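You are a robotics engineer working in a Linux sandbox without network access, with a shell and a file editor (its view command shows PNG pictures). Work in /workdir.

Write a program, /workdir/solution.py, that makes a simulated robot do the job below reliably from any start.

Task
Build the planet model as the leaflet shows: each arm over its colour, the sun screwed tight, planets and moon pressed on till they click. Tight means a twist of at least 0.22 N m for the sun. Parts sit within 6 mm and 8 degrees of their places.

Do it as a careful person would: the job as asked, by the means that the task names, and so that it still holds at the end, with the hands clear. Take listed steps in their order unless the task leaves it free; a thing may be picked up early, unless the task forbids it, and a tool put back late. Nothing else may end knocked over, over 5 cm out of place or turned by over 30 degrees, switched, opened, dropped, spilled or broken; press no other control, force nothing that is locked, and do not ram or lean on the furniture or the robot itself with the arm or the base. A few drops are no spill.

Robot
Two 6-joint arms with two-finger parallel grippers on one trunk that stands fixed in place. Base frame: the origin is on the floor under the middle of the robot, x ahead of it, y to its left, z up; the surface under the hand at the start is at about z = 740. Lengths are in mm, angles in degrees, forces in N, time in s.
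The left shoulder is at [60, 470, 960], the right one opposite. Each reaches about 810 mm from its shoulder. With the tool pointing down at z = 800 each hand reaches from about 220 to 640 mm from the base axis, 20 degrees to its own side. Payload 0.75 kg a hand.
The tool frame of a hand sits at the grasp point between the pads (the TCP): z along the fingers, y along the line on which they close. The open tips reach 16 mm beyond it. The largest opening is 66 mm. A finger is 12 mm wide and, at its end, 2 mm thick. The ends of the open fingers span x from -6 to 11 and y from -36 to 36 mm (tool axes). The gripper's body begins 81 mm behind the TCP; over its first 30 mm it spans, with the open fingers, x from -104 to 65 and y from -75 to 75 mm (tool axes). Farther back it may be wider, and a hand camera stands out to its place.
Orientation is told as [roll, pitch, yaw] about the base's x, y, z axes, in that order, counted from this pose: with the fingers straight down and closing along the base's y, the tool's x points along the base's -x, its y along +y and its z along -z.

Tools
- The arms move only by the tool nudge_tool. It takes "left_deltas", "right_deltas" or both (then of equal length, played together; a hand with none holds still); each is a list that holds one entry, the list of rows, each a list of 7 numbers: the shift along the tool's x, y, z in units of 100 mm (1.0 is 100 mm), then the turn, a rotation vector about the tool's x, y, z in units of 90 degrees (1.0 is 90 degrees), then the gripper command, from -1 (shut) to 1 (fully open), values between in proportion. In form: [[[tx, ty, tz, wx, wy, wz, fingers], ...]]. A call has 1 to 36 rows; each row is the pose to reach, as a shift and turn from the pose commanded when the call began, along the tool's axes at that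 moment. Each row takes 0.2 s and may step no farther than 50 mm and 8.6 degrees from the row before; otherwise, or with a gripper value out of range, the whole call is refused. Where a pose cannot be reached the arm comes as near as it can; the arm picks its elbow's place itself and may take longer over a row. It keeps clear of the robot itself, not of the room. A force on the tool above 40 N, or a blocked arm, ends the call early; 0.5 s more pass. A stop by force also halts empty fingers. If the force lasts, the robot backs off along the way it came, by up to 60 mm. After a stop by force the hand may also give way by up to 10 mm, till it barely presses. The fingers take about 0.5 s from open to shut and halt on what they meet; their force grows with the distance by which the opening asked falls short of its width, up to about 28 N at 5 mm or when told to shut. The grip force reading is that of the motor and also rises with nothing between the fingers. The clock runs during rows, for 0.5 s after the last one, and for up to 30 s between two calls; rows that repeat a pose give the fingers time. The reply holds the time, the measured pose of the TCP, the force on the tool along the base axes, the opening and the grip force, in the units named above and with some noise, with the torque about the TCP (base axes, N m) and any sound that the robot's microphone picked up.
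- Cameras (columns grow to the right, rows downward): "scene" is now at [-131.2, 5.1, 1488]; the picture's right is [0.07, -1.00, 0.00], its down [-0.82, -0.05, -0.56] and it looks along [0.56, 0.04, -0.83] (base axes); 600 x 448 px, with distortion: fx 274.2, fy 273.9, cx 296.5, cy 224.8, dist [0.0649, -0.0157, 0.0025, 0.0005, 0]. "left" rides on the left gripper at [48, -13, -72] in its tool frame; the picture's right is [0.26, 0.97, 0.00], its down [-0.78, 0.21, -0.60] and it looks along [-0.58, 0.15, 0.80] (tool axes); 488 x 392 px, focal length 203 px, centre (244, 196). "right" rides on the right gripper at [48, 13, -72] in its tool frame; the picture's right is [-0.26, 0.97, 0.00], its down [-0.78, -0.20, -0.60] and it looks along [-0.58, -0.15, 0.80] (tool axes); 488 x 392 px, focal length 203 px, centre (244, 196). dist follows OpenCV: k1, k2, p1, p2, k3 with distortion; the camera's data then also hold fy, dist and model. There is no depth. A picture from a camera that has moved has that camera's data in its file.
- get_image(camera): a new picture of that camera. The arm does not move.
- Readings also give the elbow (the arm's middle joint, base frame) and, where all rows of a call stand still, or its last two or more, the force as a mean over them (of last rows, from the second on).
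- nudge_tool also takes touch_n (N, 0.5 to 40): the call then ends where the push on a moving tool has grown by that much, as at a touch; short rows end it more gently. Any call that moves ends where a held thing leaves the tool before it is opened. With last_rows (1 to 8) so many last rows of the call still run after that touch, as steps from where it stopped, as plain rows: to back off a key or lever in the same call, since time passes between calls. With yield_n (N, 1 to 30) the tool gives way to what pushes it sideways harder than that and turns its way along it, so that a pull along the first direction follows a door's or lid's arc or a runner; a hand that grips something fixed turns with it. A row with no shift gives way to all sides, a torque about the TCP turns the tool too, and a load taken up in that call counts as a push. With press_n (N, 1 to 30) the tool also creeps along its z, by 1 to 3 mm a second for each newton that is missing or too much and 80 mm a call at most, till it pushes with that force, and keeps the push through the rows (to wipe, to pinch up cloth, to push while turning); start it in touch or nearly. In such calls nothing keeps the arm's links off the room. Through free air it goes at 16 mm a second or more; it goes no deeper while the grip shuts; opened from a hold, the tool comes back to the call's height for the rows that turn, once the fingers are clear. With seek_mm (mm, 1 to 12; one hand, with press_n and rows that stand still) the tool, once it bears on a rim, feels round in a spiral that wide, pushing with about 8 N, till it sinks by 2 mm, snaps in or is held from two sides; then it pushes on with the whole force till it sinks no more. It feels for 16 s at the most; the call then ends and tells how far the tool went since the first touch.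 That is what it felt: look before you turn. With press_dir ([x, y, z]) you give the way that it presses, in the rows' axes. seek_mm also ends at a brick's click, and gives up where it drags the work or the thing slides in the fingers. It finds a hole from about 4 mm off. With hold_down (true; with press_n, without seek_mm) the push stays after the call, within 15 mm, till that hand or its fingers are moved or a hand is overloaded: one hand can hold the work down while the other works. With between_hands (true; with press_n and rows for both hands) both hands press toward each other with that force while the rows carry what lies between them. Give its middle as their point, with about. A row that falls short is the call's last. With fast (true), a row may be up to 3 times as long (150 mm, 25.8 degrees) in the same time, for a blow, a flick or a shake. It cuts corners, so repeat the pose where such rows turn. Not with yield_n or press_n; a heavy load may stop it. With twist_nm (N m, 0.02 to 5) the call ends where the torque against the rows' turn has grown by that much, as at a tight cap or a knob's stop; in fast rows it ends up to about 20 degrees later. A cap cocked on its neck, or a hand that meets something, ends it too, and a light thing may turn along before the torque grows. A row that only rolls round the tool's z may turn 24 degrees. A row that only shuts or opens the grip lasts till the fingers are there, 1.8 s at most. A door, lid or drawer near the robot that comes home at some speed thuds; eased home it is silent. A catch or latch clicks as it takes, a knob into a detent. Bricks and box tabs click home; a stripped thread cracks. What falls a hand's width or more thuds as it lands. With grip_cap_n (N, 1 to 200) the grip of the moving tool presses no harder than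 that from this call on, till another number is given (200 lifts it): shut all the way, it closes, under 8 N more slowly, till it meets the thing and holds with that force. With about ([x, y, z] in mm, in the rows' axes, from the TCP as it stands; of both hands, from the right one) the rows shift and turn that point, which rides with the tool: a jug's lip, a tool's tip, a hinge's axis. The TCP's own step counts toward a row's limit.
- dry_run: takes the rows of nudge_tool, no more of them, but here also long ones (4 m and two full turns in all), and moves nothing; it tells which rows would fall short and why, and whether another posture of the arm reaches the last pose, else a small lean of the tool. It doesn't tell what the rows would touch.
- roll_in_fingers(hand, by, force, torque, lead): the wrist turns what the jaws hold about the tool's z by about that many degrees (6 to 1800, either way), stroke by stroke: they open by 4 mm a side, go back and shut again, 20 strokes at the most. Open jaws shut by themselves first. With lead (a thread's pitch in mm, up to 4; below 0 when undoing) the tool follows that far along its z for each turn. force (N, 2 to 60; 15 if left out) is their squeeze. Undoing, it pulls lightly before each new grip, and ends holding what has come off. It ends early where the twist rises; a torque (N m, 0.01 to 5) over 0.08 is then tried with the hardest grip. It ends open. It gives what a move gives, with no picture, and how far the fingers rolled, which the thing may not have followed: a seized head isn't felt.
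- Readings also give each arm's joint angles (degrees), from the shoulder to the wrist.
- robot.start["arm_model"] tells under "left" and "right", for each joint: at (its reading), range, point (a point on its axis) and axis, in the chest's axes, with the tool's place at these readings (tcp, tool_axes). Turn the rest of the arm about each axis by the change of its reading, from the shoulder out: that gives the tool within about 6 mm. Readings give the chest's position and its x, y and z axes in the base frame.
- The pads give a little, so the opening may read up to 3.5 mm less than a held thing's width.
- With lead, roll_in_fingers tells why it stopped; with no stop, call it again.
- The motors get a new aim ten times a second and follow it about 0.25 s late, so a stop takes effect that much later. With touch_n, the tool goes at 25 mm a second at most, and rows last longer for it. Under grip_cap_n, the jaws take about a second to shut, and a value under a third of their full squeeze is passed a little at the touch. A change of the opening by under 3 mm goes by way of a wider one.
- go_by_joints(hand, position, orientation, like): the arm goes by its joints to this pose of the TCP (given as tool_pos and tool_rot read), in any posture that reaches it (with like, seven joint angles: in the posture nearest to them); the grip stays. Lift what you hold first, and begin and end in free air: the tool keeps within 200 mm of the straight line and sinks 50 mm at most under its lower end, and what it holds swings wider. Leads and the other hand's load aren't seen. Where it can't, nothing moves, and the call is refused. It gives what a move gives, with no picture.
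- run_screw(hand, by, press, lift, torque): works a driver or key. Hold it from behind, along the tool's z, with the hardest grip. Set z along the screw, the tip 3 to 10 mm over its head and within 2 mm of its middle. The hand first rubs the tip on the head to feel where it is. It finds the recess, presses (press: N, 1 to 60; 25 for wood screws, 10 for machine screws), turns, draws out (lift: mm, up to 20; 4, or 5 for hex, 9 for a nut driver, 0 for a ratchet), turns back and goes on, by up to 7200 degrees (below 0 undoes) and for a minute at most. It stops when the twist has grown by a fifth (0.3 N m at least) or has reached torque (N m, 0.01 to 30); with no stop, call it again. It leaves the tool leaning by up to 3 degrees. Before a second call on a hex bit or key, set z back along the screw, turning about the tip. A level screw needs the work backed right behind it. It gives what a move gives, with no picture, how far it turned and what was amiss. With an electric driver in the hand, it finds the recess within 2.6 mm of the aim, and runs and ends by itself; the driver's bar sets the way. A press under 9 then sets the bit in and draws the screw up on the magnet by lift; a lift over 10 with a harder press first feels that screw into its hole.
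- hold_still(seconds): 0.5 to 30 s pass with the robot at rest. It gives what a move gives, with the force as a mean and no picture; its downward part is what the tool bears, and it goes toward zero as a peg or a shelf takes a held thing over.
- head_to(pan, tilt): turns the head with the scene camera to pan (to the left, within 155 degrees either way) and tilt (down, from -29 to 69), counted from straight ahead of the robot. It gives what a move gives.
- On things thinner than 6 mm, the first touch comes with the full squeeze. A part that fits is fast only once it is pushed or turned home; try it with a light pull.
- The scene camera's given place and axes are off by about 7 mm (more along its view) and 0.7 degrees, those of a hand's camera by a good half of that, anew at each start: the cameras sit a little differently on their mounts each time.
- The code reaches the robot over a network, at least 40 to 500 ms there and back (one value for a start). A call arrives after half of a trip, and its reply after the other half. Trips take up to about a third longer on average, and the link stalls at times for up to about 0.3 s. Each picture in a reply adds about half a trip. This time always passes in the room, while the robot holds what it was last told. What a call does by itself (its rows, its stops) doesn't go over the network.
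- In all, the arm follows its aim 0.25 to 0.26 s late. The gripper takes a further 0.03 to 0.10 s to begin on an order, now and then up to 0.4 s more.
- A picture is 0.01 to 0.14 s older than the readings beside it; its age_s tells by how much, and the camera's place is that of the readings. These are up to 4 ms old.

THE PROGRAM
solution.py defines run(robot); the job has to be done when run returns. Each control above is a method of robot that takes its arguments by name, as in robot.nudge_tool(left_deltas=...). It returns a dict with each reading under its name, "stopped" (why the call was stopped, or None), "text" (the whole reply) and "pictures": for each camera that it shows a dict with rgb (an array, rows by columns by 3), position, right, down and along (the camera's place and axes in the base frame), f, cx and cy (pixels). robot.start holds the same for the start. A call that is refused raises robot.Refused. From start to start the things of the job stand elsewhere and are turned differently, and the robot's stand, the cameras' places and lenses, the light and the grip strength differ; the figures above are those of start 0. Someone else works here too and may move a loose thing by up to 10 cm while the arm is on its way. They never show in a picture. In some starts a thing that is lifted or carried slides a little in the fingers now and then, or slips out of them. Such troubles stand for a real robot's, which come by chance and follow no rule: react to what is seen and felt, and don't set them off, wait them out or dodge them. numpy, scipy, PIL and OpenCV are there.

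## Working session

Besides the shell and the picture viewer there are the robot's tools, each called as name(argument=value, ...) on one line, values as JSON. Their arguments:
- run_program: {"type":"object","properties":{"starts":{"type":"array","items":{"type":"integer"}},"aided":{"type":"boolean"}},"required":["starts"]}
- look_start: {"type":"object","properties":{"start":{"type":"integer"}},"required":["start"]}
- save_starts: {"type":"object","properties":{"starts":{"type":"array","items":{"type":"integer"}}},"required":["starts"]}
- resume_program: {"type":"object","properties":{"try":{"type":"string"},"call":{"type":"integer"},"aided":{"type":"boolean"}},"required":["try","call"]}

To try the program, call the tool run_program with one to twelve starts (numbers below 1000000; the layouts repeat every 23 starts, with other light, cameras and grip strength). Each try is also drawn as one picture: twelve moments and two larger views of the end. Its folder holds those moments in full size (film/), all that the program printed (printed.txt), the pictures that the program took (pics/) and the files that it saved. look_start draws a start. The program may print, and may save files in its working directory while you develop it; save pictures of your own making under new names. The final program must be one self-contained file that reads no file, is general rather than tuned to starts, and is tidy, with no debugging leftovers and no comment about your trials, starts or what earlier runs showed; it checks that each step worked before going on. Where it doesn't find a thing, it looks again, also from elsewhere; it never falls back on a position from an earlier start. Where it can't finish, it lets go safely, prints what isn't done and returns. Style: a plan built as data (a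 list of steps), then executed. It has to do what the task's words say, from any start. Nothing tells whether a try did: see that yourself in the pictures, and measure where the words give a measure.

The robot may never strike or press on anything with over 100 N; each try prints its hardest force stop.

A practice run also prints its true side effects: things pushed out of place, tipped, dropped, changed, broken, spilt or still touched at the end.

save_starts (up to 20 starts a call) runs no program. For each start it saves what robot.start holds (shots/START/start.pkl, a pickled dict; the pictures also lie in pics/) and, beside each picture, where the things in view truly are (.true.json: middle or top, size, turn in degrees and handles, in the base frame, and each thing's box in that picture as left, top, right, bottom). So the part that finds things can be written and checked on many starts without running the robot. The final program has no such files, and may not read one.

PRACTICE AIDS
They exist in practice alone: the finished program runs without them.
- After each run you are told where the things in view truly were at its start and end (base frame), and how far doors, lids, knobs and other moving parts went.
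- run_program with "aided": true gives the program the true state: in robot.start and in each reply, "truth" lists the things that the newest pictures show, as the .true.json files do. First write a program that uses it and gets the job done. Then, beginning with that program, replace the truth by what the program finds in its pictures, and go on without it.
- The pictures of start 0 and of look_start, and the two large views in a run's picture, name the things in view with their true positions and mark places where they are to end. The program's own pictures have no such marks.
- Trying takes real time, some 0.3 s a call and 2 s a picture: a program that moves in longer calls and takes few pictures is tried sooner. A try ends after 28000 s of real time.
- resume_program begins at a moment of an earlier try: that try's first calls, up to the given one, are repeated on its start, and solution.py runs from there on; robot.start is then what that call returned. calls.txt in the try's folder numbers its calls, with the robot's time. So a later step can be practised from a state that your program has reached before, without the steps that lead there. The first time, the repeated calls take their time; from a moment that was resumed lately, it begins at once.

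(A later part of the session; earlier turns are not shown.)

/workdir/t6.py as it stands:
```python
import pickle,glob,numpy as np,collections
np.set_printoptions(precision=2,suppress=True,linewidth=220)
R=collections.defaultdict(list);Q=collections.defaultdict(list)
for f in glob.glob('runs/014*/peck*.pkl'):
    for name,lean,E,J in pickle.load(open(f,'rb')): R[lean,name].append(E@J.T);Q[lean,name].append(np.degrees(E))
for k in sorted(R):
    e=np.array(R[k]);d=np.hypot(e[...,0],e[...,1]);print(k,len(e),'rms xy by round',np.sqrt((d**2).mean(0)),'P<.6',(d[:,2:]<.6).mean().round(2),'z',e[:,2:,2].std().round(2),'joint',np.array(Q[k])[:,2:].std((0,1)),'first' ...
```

```bash
cd /workdir; python t6.py
```

```text
(0, 'A') 8 rms xy by round [2.5  1.1  1.26 0.8  0.52 0.93] P<.6 0.44 z 1.13 joint [0.08 0.18 0.4  0.13 0.3  0.2 ] first [0.18 0.11 0.2  0.26 0.16 0.05]
(0, 'B') 8 rms xy by round [1.91 0.82 1.16 0.67 0.63 0.66] P<.6 0.44 z 1.84 joint [0.06 0.08 0.35 0.13 0.27 0.2 ] first [0.06 0.14 0.35 0.25 0.3  0.27]
(0, 'C') 8 rms xy by round [2.04 0.96 0.59 0.65 0.91 0.42] P<.6 0.53 z 1.36 joint [0.07 0.09 0.22 0.14 0.22 0.16] first [0.09 0.08 0.23 0.35 0.16 0.13]
(0, 'D') 8 rms xy by round [1.85 0.87 0.54 0.78 0.84 0.84] P<.6 0.41 z 1.79 joint [0.06 0.14 0.32 0.13 0.24 0.18] first [0.13 0.17 0.21 0.44 0.2  0.18]
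(0, 'E') 8 rms xy by round [1.48 1.06 0.71 0.98 0.58 0.69] P<.6 0.41 z 1.46 joint [0.07 0.12 0.28 0.13 0.22 0.2 ] first [0.11 0.08 0.27 0.35 0.25 0.17]
(35, 'A') 8 rms xy by round [2.1  1.01 0.85 0.85 0.76 0.73] P<.6 0.34 z 0.87 joint [0.07 0.15 0.3  0.17 0.27 0.26] first [0.14 0.21 0.29 0.42 0.24 0.43]
(35, 'B') 8 rms xy by round [1.18 0.93 0.88 0.72 0.84 0.69] P<.6 0.44 z 1.24 joint [0.09 0.13 0.22 0.24 0.22 0.31] first [0.1  0.21 0.22 0.4  0.21 0.28]
(35, 'C') 8 rms xy by round [1.52 1.58 1.14 1.33 1.37 0.99] P<.6 0.19 z 1.68 joint [0.11 0.2  0.38 0.24 0.31 0.32] first [0.1  0.25 0.42 0.36 0.26 0.25]
(35, 'D') 8 rms xy by round [1.45 1.1  0.74 0.6  0.44 0.59] P<.6 0.66 z 1.24 joint [0.07 0.09 0.19 0.28 0.22 0.27] first [0.08 0.2  0.29 0.45 0.28 0.29]
(35, 'E') 8 rms xy by round [1.3  0.9  0.71 0.82 0.64 0.74] P<.6 0.56 z 1.16 joint [0.08 0.09 0.25 0.28 0.28 0.3 ] first [0.09 0.17 0.23 0.26 0.21 0.29]
```

```bash
cd /workdir && ls -la . src dev && wc -l src/*.py dev/*.py && cat src/10_geometry.py src/20_arm.py
```

```text
.:
total 44428
drwxr-xr-x  9 agent agent     4096 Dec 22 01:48 .
drwxr-xr-x 22 root  root      4096 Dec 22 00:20 ..
-rw-r--r--  1 agent agent      882 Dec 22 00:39 an1.py
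-rw-r--r--  1 agent agent     1164 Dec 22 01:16 an10.py
-rw-r--r--  1 agent agent     1395 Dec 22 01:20 an11.py
-rw-r--r--  1 agent agent      811 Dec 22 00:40 an2.py
-rw-r--r--  1 agent agent      962 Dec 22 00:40 an3.py
-rw-r--r--  1 agent agent     4162 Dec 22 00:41 an4.py
-rw-r--r--  1 agent agent     2476 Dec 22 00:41 an5.py
-rw-r--r--  1 agent agent      819 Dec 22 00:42 an6.py
-rw-r--r--  1 agent agent     2511 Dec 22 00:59 an7.py
-rw-r--r--  1 agent agent      809 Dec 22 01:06 an8.py
-rw-r--r--  1 agent agent     2295 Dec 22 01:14 an9.py
-rw-r--r--  1 agent agent 45328794 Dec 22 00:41 cal3.pkl
-rw-r--r--  1 agent agent      241 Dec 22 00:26 crop.py
drwxr-xr-x  2 agent agent     4096 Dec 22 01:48 dev
-rw-r--r--  1 agent agent      532 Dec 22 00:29 ls_truth.py
-rw-r--r--  1 agent agent      594 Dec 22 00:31 mont.py
drwxr-xr-x  2 agent agent     4096 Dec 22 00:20 pics
-rw-r--r--  1 agent agent      859 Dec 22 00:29 plot_layouts.py
drwxr-xr-x 18 agent agent     4096 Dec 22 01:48 runs
drwxr-xr-x 25 agent agent     4096 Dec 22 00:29 shots
-rw-r--r--  1 agent agent    35317 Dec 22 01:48 solution.py
drwxr-xr-x  2 agent agent     4096 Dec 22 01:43 src
drwxr-xr-x  3 agent agent     4096 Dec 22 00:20 start0
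-rw-r--r--  1 agent agent      417 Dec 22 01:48 t1.py
-rw-r--r--  1 agent agent     1131 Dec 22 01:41 t2.py
-rw-r--r--  1 agent agent     1866 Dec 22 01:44 t3.py
-rw-r--r--  1 agent agent      784 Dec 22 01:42 t4.py
-rw-r--r--  1 agent agent     1190 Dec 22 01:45 t5.py
-rw-r--r--  1 agent agent      594 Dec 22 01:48 t6.py
drwxr-xr-x  2 agent agent     4096 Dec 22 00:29 v

dev:
total 60
drwxr-xr-x 2 agent agent 4096 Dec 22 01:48 .
drwxr-xr-x 9 agent agent 4096 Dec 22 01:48 ..
-rw-r--r-- 1 agent agent 1518 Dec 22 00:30 base0.py
-rw-r--r-- 1 agent agent 2399 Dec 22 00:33 base1.py
-rw-r--r-- 1 agent agent 1417 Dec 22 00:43 base2.py
-rw-r--r-- 1 agent agent 4776 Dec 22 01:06 base3.py
-rw-r--r-- 1 agent agent 1323 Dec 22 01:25 fake.py
-rw-r--r-- 1 agent agent 1513 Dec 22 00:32 kin.py
-rw-r--r-- 1 agent agent 1146 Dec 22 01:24 rec.py
-rw-r--r-- 1 agent agent 1133 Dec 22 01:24 replay.py
-rw-r--r-- 1 agent agent 3425 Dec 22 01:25 t_survey.py
-rw-r--r-- 1 agent agent 5239 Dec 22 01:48 t_survey2.py
-rw-r--r-- 1 agent agent  408 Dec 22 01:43 tr.py

src:
total 48
drwxr-xr-x 2 agent agent 4096 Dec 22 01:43 .
drwxr-xr-x 9 agent agent 4096 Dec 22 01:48 ..
-rw-r--r-- 1 agent agent 5075 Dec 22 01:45 10_geometry.py
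-rw-r--r-- 1 agent agent 5545 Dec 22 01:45 20_arm.py
-rw-r--r-- 1 agent agent 8283 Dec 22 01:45 30_view.py
-rw-r--r-- 1 agent agent 3283 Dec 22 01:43 40_parts.py
-rw-r--r-- 1 agent agent 6338 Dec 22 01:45 50_world.py
  152 src/10_geometry.py
  129 src/20_arm.py
  177 src/30_view.py
   76 src/40_parts.py
  131 src/50_world.py
   31 dev/base0.py
   39 dev/base1.py
   26 dev/base2.py
   70 dev/base3.py
   26 dev/fake.py
   27 dev/kin.py
   28 dev/rec.py
   26 dev/replay.py
   59 dev/t_survey.py
   89 dev/t_survey2.py
    7 dev/tr.py
 1093 total
"""Builds the planet model from its parts, in the order of the leaflet.

Both arms calibrate themselves on the star dial, survey the table and slide the
dial to where they reach it from above.  Every part is then looked at, picked
up, brought to its place, felt home and checked.  Lengths are in mm.
"""
from dataclasses import dataclass, field

import cv2
import numpy as np
from scipy.optimize import least_squares
from scipy.spatial import ConvexHull
from scipy.spatial.distance import cdist
from scipy.spatial.transform import Rotation

rad, deg, norm = np.radians, np.degrees, np.linalg.norm
EX, EY, EZ = np.eye(3)


class Trouble(Exception):
    """A step did not go as it should."""


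# ----------------------------------------------------------------- geometry

def rot_y(a):
    c, s = np.cos(a), np.sin(a)
    return np.array([[c, 0, s], [0, 1, 0], [-s, 0, c]])


def rot_z(a):
    c, s = np.cos(a), np.sin(a)
    return np.array([[c, -s, 0], [s, c, 0], [0, 0, 1]])


def turn(vector):
    """Rotation matrix of a rotation vector."""
    return cv2.Rodrigues(np.asarray(vector, float))[0]


def turn_vector(matrix):
    return Rotation.from_matrix(matrix).as_rotvec()


def unit(v):
    return v / np.maximum(norm(v, axis=-1, keepdims=True), 1e-9)


def bearing(v):
    return np.arctan2(v[1], v[0])


def wrap(a):
    return (a + np.pi) % (2 * np.pi) - np.pi


def aligning(a, b):
    """The shortest rotation that takes the direction a to b."""
    axis = np.cross(a, b)
    return turn(unit(axis) * np.arctan2(norm(axis), np.dot(a, b)))


class Pose:
    """A rigid placement: position p and rotation R."""

    def __init__(self, p=(0, 0, 0), R=np.eye(3)):
        self.p, self.R = np.array(p, float), R

    def __matmul__(self, other):
        return Pose(self.p + self.R @ other.p, self.R @ other.R)

    def __call__(self, points):
        return np.asarray(points, float) @ self.R.T + self.p

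    def __add__(self, shift):
        return Pose(self.p + shift, self.R)

    def inverse(self):
        return Pose(-self.R.T @ self.p, self.R.T)

    @property
    def yaw(self):
        return bearing(self.R[:, 0])

    @property
    def tilt(self):
        return np.arccos(np.clip(self.R[2, 2], -1, 1))


FINGERS_DOWN = np.diag([-1., 1, -1])


def leaning(azimuth, lean):
    """Tool rotation with a level closing line; the fingers point toward azimuth by lean."""
    return rot_z(azimuth) @ rot_y(-lean) @ FINGERS_DOWN


# --------------------------------------------------------------- kinematics
# Joints: waist, shoulder, elbow, forearm roll, wrist pitch, tool roll.

SHOULDER = {'left': (60, 470, 960), 'right': (60, -470, 960)}
UPPER_ARM, FOREARM, HAND = np.array([60., 0, 300]), 300., 199.7
WRIST_REACH = 593.
JOINT_LOW, JOINT_HIGH = rad([[-120, -80, 20, -165, 14, -168], [120, 66, 165, 165, 121, 168]])
JOINT_SCALE = np.array([550., 550, 420, 200, 200, 130])      # mm of motion for a radian
STIFFNESS = deg([2.7, 4.6, 5.6, .82, 1.8, .18])              # N m for a radian


class Linkage:
    """The kinematics of an arm whose shoulder has the pose base."""

    def __init__(self, base):
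        self.base = base

    def chain(self, q):
        """Tool pose, and a point and the axis of every joint."""
        waist = self.base.R @ rot_z(q[0])
        upper = waist @ rot_y(q[1])
        fore = upper @ rot_y(q[2])
        rolled = fore @ rot_z(q[3])
        pitched = rolled @ rot_y(q[4])
        elbow = self.base.p + upper @ UPPER_ARM
        wrist = elbow + fore[:, 2] * FOREARM
        tool = Pose(wrist + pitched[:, 2] * HAND, pitched @ rot_z(q[5]))
        return (tool, [self.base.p] * 2 + [elbow] + [wrist] * 3,
                [waist[:, 2], waist[:, 1], waist[:, 1], fore[:, 2], rolled[:, 1], pitched[:, 2]])

    def forward(self, q):
        return self.chain(q)[0]

    def jacobian(self, q):
        """Metres and radians of the tool for each radian of a joint."""
        tool, points, axes = self.chain(q)
        return np.vstack([np.cross(axes, tool.p - points).T / 1000, np.transpose(axes)])

    def inverse(self, tool):
        tool = self.base.inverse() @ tool
        w = tool.p - tool.R[:, 2] * HAND
        upper, offset = norm(UPPER_ARM), np.arctan2(UPPER_ARM[0], UPPER_ARM[2])
        bend = np.arccos(np.clip((w @ w - upper ** 2 - FOREARM ** 2) / (2 * upper * FOREARM), -1, 1))
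        shoulder = (np.arctan2(norm(w[:2]), w[2]) - offset
                    - np.arctan2(FOREARM * np.sin(bend), upper + FOREARM * np.cos(bend)))
        m = (rot_z(bearing(w)) @ rot_y(shoulder + bend + offset)).T @ tool.R
        return np.array([bearing(w), shoulder, bend + offset, np.arctan2(m[1, 2], m[0, 2]),
                         np.arccos(np.clip(m[2, 2], -1, 1)), np.arctan2(m[2, 1], -m[2, 0])])

    def reach(self, tool):
        """The joints for a tool pose, or None if it lies outside the arm's easy range."""
        if norm(tool.p - tool.R[:, 2] * HAND - self.base.p) > WRIST_REACH:
            return None
        q = self.inverse(tool)
        return q if np.all(q > JOINT_LOW) and np.all(q < JOINT_HIGH) else None


# ------------------------------------------------------------------ one arm

FULL_OPENING = 66.


def read_tool(reply, side):
    turned = Rotation.from_euler('xyz', reply[side + '_tool_rot'], degrees=True).as_matrix()
    return Pose(reply[side + '_tool_pos'], turned @ FINGERS_DOWN)


def read_camera(picture):
    axes = np.array([picture['right'], picture['down'], picture['along']], float).T
    return Pose(picture['position'], Rotation.from_matrix(axes).as_matrix())


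class Arm(Linkage):
    """Moves one arm in true joint angles, making up for offsets, sag and friction."""

    # How far a joint's command must lead it when it moves down and up its scale.
    LEAD = rad([[-.2, -1.6, -.65, -.4, -.5, -.3], [.2, .7, .3, .35, .4, .3]])
    SETTLED = rad([.03, .04, .05, .07, .07, .25])

    def __init__(self, robot, side):
        super().__init__(Pose(SHOULDER[side]))
        self.nominal = Linkage(self.base)
        self.robot, self.side, self.reply = robot, side, robot.start
        tool = read_tool(robot.start, side)
        self.given_mount = tool.inverse() @ read_camera(robot.start['pictures'][side])
        self.mount = self.given_mount
        self.offset = np.zeros(6)
        self.command = self.nominal.inverse(tool)
        self.lead = self.LEAD.copy()
        self.opening = FULL_OPENING
        self.lost = False
        self.heard = ''

    @property
    def q(self):
        return self.nominal.inverse(read_tool(self.reply, self.side)) + self.offset

    @property
    def tool(self):
        return self.forward(self.q)

    @property
    def width(self):
        return self.reply[self.side + '_gripper_width']

    @property
    def force(self):
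        return np.array(self.reply[self.side + '_ft_force'])

    def note(self, reply):
        """Takes in a reply; after an early end the commanded pose is no longer known."""
        self.reply = reply
        self.heard += reply['text']
        if reply['stopped'] or 'out of reach' in reply['text']:
            self.lost = True
            self.command = self.q - self.offset + self.lead.mean(0)
            raise Trouble(f'the {self.side} arm stopped early ({reply["stopped"] or "out of reach"})')

    def resume(self):
        """Makes the commanded pose known again, in free air."""
        self.command = np.clip(self.q - self.offset + self.lead[0], JOINT_LOW, JOINT_HIGH)
        goal = self.nominal.forward(self.command)
        angles = Rotation.from_matrix(goal.R @ FINGERS_DOWN).as_euler('xyz', degrees=True)
        self.lost = False
        self.note(self.robot.go_by_joints(hand=self.side, position=goal.p.tolist(),
                                          orientation=angles.tolist()))

    def send(self, commands, hold=0, step=46., **options):
        """Plays commanded joint vectors, split into rows of a permitted size."""
        rows, last = [], self.command
        for command in commands:
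            for n in range(1, 200):
                qs = np.linspace(last, command, n + 1)
                poses = [self.nominal.forward(q) for q in qs]
                if all(norm(a.p - b.p) < step and np.trace(a.R.T @ b.R) > 1 + 2 * np.cos(rad(8.4))
                       for a, b in zip(poses, poses[1:])):
                    break
            rows += list(zip(qs[1:], poses[1:]))
            last = command
        rows += [(last, self.nominal.forward(last))] * hold
        fingers = 2 * self.opening / FULL_OPENING - 1
        while rows:
            origin, deltas = self.nominal.forward(self.command).inverse(), []
            while rows and len(deltas) < 36:
                move = origin @ rows[0][1]
                if deltas and np.trace(move.R) < -.9:
                    break
                deltas.append([*map(float, move.p / 100), *map(float, deg(turn_vector(move.R)) / 90),
                               float(fingers)])
                self.command = rows.pop(0)[0]
            self.note(self.robot.nudge_tool(**{self.side + '_deltas': [deltas]}, **options))

    def follow(self, qs, load=None, learn=False, **options):
        """Goes through true joint vectors; load is a wrench to put on the surroundings."""
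        at, command, commands = self.q, self.command, []
        way = np.zeros(6, int)
        for q in qs:
            moves = abs(q - at) > self.SETTLED
            way = np.where(moves, np.sign(q - at), way).astype(int)
            ahead = q - self.offset + np.where(way > 0, self.lead[1], self.lead[0])
            command, at = np.where(moves, ahead, command), np.where(moves, q, at)
            commands.append(command if load is None else
                            command + self.jacobian(q).T @ load / STIFFNESS)
        self.send(commands, **options)
        if learn:
            seen = self.command - (self.q - self.offset)
            self.lead = np.where([way < 0, way > 0], seen, self.lead)

    def settle(self, tool, tolerance=.35, rounds=6):
        """Creeps to a nearby pose until the readings agree with it."""
        goal = self.inverse(tool)
        for _ in range(rounds):
            self.follow([goal], learn=True, hold=1)
            if norm(self.tool.p - tool.p) < tolerance:
                break

    def grip(self, opening, **options):
        self.opening = float(np.clip(opening, 0, FULL_OPENING))
        self.send([], hold=1, **options)

    def view(self):
        picture = self.robot.get_image(camera=self.side)['pictures'][self.side]
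        read = self.nominal.inverse(read_camera(picture) @ self.given_mount.inverse())
        return View(picture, self, read)
```

```bash
cd /workdir && cat src/30_view.py src/40_parts.py
```

```text
# ----------------------------------------------------------------- pictures

TABLE = 740.
WOOD = np.array([170., 125, 75])


class View:
    """A picture with its camera; colours are scaled so that the table looks alike in all."""

    def __init__(self, picture, arm=None, read=None):
        self.arm, self.read = arm, read
        self.focal = np.array([picture['f'], picture.get('fy', picture['f'])], float)
        self.centre = np.array([picture['cx'], picture['cy']], float)
        self.dist = picture.get('dist')
        self.pose = read_camera(picture)
        self.width = arm.width if arm else None
        self.locate()
        self.raw = np.asarray(picture['rgb'])
        self.rgb = self.raw.astype('f4') * (WOOD / self.wood_colour()).astype('f4')

    def locate(self):
        if self.arm:
            self.tool = self.arm.forward(self.read + self.arm.offset)
            self.pose = self.tool @ self.arm.mount

    def project(self, points, pose=None):
        pose = pose or self.pose
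        local = (points - pose.p) @ pose.R
        xy = np.clip(local[..., :2] / np.maximum(local[..., 2:], 1), -2, 2)
        if self.dist is not None:
            k1, k2, p1, p2, _ = self.dist
            x, y, r2 = xy[..., :1], xy[..., 1:], np.minimum((xy * xy).sum(-1, keepdims=True), 3)
            xy = xy * (1 + k1 * r2 + k2 * r2 * r2) + np.concatenate(
                [2 * p1 * x * y + p2 * (r2 + 2 * x * x), p1 * (r2 + 2 * y * y) + 2 * p2 * x * y], -1)
        return xy * self.focal + self.centre

    def inside(self, uv, margin=2):
        return np.all((uv >= margin) & (uv < np.array(self.raw.shape[1::-1]) - margin), -1)

    def wood_colour(self):
        uv = self.project(table_grid(230, 760, -600, 600, 8)).reshape(-1, 2)
        u, v = uv[self.inside(uv)].astype(int).T
        seen = self.raw[v, u].astype(float) + 1
        seen = seen[(seen[:, 0] > 1.35 * seen[:, 2]) & (seen[:, 0] > seen[:, 1]) & (seen[:, 0] > 60)]
        return np.median(seen, 0) if len(seen) > 30 else WOOD

    def bare_wood(self):
        red, green, blue = np.log(cv2.GaussianBlur(self.rgb, (0, 0), 1) + 2).transpose(2, 0, 1)
        warm = green - blue
        wood = (warm > .27) & (warm < .95) & (abs(red - green - .6 * warm) < .13) & (green > np.log(35))
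        return cv2.morphologyEx(wood.astype('u1'), cv2.MORPH_OPEN, np.ones((5, 5))) > 0


def table_grid(x0, x1, y0, y1, step, z=TABLE):
    x, y = np.meshgrid(np.arange(x0, x1, step), np.arange(y0, y1, step))
    return np.dstack([x, y, np.full(x.shape, z)])


def sample(image, uv, how=cv2.INTER_LINEAR):
    return cv2.remap(image, uv[..., 0].astype('f4'), uv[..., 1].astype('f4'), how)


# ----------------------------------------------------------------- the dial
# Its frame lies in the middle of its face, with x along the green arrow.

FACE = 20.5
ARROWS = ('green', 'yellow', 'red', 'grey', 'orange', 'blue')
ARROW_COLOURS = np.array([[90., 170, 100], [230, 190, 50], [200, 50, 45],
                          [130, 130, 135], [225, 130, 60], [50, 100, 190]])
FACE_COLOUR = np.array([50., 52, 80])
ARROW_SHAPE = np.array([[81.6, 0, 0], [35.7, 11.25, 0], [45.6, 0, 0], [35.7, -11.25, 0]])


def arrow_edges():
    """Points on the arrows' outlines, with their outward normals and the arrow's number."""
    spans = (np.linspace(.2, .9, 10), np.linspace(.3, .7, 3), np.linspace(.3, .7, 3), np.linspace(.1, .8, 10))
    edges = [(a + (b - a) * s, np.cross(unit(b - a), EZ))
             for a, b, span in zip(ARROW_SHAPE, np.roll(ARROW_SHAPE, -1, 0), spans) for s in span]
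    turned = np.concatenate([np.array(edges) @ rot_z(k * np.pi / 3).T for k in range(6)])
    return turned[:, 0], turned[:, 1], np.repeat(np.arange(6), len(edges))


EDGE_POINTS, EDGE_NORMALS, EDGE_ARROW = arrow_edges()


def spot_dial(view, middle, radius, yaws):
    """Rough pose of the dial near a place, by matching its face; and how well it matches."""
    def opponents(rgb):
        return np.dstack([rgb[..., 0] - rgb[..., 2], rgb[..., 1] - rgb[..., 0]])

    corner, size = np.array(middle[:2]) - radius - 100, 2 * radius + 200
    grid = table_grid(corner[0], corner[0] + size, corner[1], corner[1] + size, 2, TABLE + FACE)
    flat = opponents(sample(view.rgb, view.project(grid)))
    best = (-1, None)
    for yaw in yaws:
        face = np.tile(WOOD.astype('f4'), (100, 100, 1))
        cv2.circle(face, (50, 50), 48, FACE_COLOUR.tolist(), -1)
        for k, colour in enumerate(ARROW_COLOURS):
            shape = (ARROW_SHAPE @ rot_z(yaw + k * np.pi / 3).T)[:, :2] / 2 + 50
            cv2.fillPoly(face, [(shape * 8).astype('i4')], colour.tolist(), shift=3)
        _, score, _, at = cv2.minMaxLoc(cv2.matchTemplate(flat, opponents(face), cv2.TM_CCOEFF_NORMED))
        if score > best[0]:
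            best = (score, Pose([*(corner + 100 + 2 * np.array(at)), TABLE + FACE], rot_z(yaw)))
    return best[1], best[0]


def trace_arrows(view, dial, width):
    """Finds the arrows' edges within width pixels of where this dial pose puts them."""
    uv = view.project(dial(EDGE_POINTS))
    along = unit(view.project(dial(EDGE_POINTS + np.cross(EZ, EDGE_NORMALS) * .1)) - uv)
    out = view.project(dial(EDGE_POINTS + EDGE_NORMALS * .1)) - uv
    out = unit(out - along * (out * along).sum(1, keepdims=True))
    steps = np.arange(-width - 1, width + 1.01, .5)
    strip = sample(view.rgb, uv[:, None] + out[:, None] * steps[:, None], cv2.INTER_CUBIC)
    contrast = ARROW_COLOURS[EDGE_ARROW] - FACE_COLOUR
    level = np.einsum('ijk,ik->ij', strip, contrast / (contrast ** 2).sum(1, keepdims=True))
    fall = level[:, :-2] - level[:, 2:]
    fall = fall[:, :-2] / 4 + fall[:, 1:-1] / 2 + fall[:, 2:] / 4
    i, row = np.clip(fall.argmax(1), 1, fall.shape[1] - 2), np.arange(len(uv))
    a, b, c = fall[row, i - 1], fall[row, i], fall[row, i + 1]
    shift = steps[i + 2] + .5 * np.clip(.5 * (a - c) / (a - 2 * b + c - 1e-9), -1, 1)
    found = uv + out * shift[:, None]
    beyond = sample(view.rgb, (found + 3 * out)[:, None])[:, 0]
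    good = (b > .08) & (beyond[:, 2] > beyond[:, 0]) & view.inside(uv, 4)
    return found, out, good


def fit_dial(view, dial, level):
    """Fits the dial to its arrows' edges; returns the pose and how many edge points agree."""
    free = [0, 1, 5] if level else list(range(6))
    for width in (10, 6, 3, 2, 2):
        found, out, good = trace_arrows(view, dial, width)
        if good.sum() < 15:
            return dial, 0

        def moved(x):
            change = np.zeros(6)
            change[free] = x[1:]
            return Pose(dial.p + change[:3], turn(change[3:] / 100) @ dial.R)

        def misfit(x):
            gaps = ((view.project(moved(x)(EDGE_POINTS)) - found) * out).sum(1)[good] + x[0]
            return np.r_[gaps, 3 * x[0], x[1:] * (.1 if width > 6 else .001)]

        fit = least_squares(misfit, np.zeros(len(free) + 1), loss='cauchy', f_scale=width / 6)
        dial = moved(fit.x)
    return dial, int((abs(fit.fun[:good.sum()]) < .6).sum())


def calibrate(arms, sightings, dials):
    """Fits the arms' joint offsets, camera mounts and bases, and the dial's places, to the sightings.

    A sighting is (view, the dial's pose in the camera, which of the dial's places).
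    """
    def unpack(x):
        for arm, y in zip(arms, x[:34].reshape(2, 17)):
            arm.offset = rad(y[:6])
            arm.mount = Pose(arm.given_mount.p + y[6:9], arm.given_mount.R @ turn(rad(y[9:12])))
            arm.base = Pose(arm.nominal.base.p + y[12:15], turn(rad([*y[15:], 0])))
        return [Pose(dial.p + y[:3], rot_z(rad(y[3])) @ dial.R)
                for dial, y in zip(dials, x[34:].reshape(-1, 4))]

    def misfit(x):
        places, gaps = unpack(x), []
        for view, seen, k in sightings:
            view.locate()
            dial = view.pose @ seen
            twist = dial.R @ places[k].R.T
            gaps += [(dial.p - places[k].p) / .4, deg((twist - twist.T)[[2, 0, 1], [1, 2, 0]] / 2) / .15]
        spread = [3, 2, 2, 4, 2, 3, 8, 8, 8, .6, .6, .6, 2, 2, 2, 1, 1] * 2 + [50, 50, .2, 20] * len(dials)
        return np.concatenate(gaps + [x / spread])

    fit = least_squares(misfit, np.zeros(34 + 4 * len(dials)), loss='soft_l1', f_scale=2)
    gaps = misfit(fit.x)[:6 * len(sightings)]
    return unpack(fit.x), gaps.reshape(-1, 6)


# ---------------------------------------------------------------- the parts

def box(x, y, z):
    return np.array([[a, b, c] for a in x for b in y for c in z], float)


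def prism(radius, low, high, sides=20, x=0.):
    a = (np.arange(sides) + .5) * 2 * np.pi / sides
    return np.array([[x + radius * np.cos(t), radius * np.sin(t), z] for t in a for z in (low, high)])


def globe(radius):
    z = np.linspace(-1, 1, 160)
    a = np.arange(160) * np.pi * (3 - np.sqrt(5))
    return 1.008 * radius * np.c_[np.sqrt(1 - z * z) * np.cos(a), np.sqrt(1 - z * z) * np.sin(a), z]


def beads(a, b, radius):
    line = np.linspace(a, b, 2 + int(norm(np.subtract(b, a)) / (1.5 * radius)))
    return np.c_[line, np.full(len(line), radius)]


def bead_ring(radius, z, size, count):
    return np.c_[prism(radius, z, z, count)[::2], np.full(count, size)]


@dataclass(eq=False)
class Part:
    name: str
    kind: str
    solids: list            # convex point sets that show the part's colour
    balls: np.ndarray       # balls that stand for it as an obstacle
    foot: float = 0         # height of its origin when it stands upright
    radius: float = 0
    pins: tuple = ()        # (distance from the hub, height) of an arm's pins
    pose: Pose = None
    fitted: bool = False

    def placed_balls(self, pose=None):
        return np.c_[(pose or self.pose)(self.balls[:, :3]), self.balls[:, 3]]


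HUB_HEIGHT, HUB_FLATS, SOCKET, STUD = 12., 21.6, 8., 7.


def arm_part(colour, *pins):
    """Origin under the middle of the hub, x along the bar."""
    end = max(x for x, _ in pins) + 6
    solids = [prism(12.5, 0, HUB_HEIGHT, 6), box((10, end), (-5, 5), (0, 4))]
    balls = [bead_ring(6.5, 6, 6, 6), beads((16, 0, 4), (end - 4, 0, 4), 4)]
    balls += [beads((x, 0, 8), (x, 0, height - 4), 4) for x, height in pins]
    return Part(colour + ' arm', 'arm', solids, np.vstack(balls), pins=pins)


def ball_part(name, radius, kind='planet', stem=(4.5, SOCKET), ledge=0):
    """Origin in the middle of the ball, with the socket or stem below it."""
    foot = radius + stem[1]
    solids = [globe(radius), prism(stem[0], -foot, 0)] + [prism(ledge, -2, 0)] * bool(ledge)
    balls = [[0, 0, 0, radius], [0, 0, stem[0] - foot, stem[0]]]
    balls += list(bead_ring(ledge - 3, -1, 3, 16)) * bool(ledge)
    return Part(name, kind, solids, np.array(balls, float), foot, radius)


def make_parts():
    ring = [np.vstack([prism(r, 0, 4, 24)[[2 * k, 2 * k + 1, 2 * k - 2, 2 * k - 1]] for r in (17.8, 29)])
            for k in range(24)]
    parts = [arm_part('yellow', (160, 106)), arm_part('orange', (130, 91)), arm_part('red', (106, 90)),
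             arm_part('blue', (85, 76), (111, 80)), arm_part('green', (66, 65)), arm_part('grey', (50, 55)),
             Part('brass collar', 'collar', [prism(11, 0, 14)], bead_ring(4, 7, 7, 6), radius=11),
             ball_part('sun', 25, 'sun', (7.5, 16)), ball_part('yellow planet', 17, ledge=20),
             ball_part('orange planet', 20), ball_part('red planet', 8.5), ball_part('blue planet', 10.5),
             ball_part('white moon', 6.5), ball_part('green planet', 10), ball_part('grey planet', 7.5),
             Part('planet ring', 'ring', ring, bead_ring(26, 2, 3, 30), radius=29)]
    return {part.name: part for part in parts}
```

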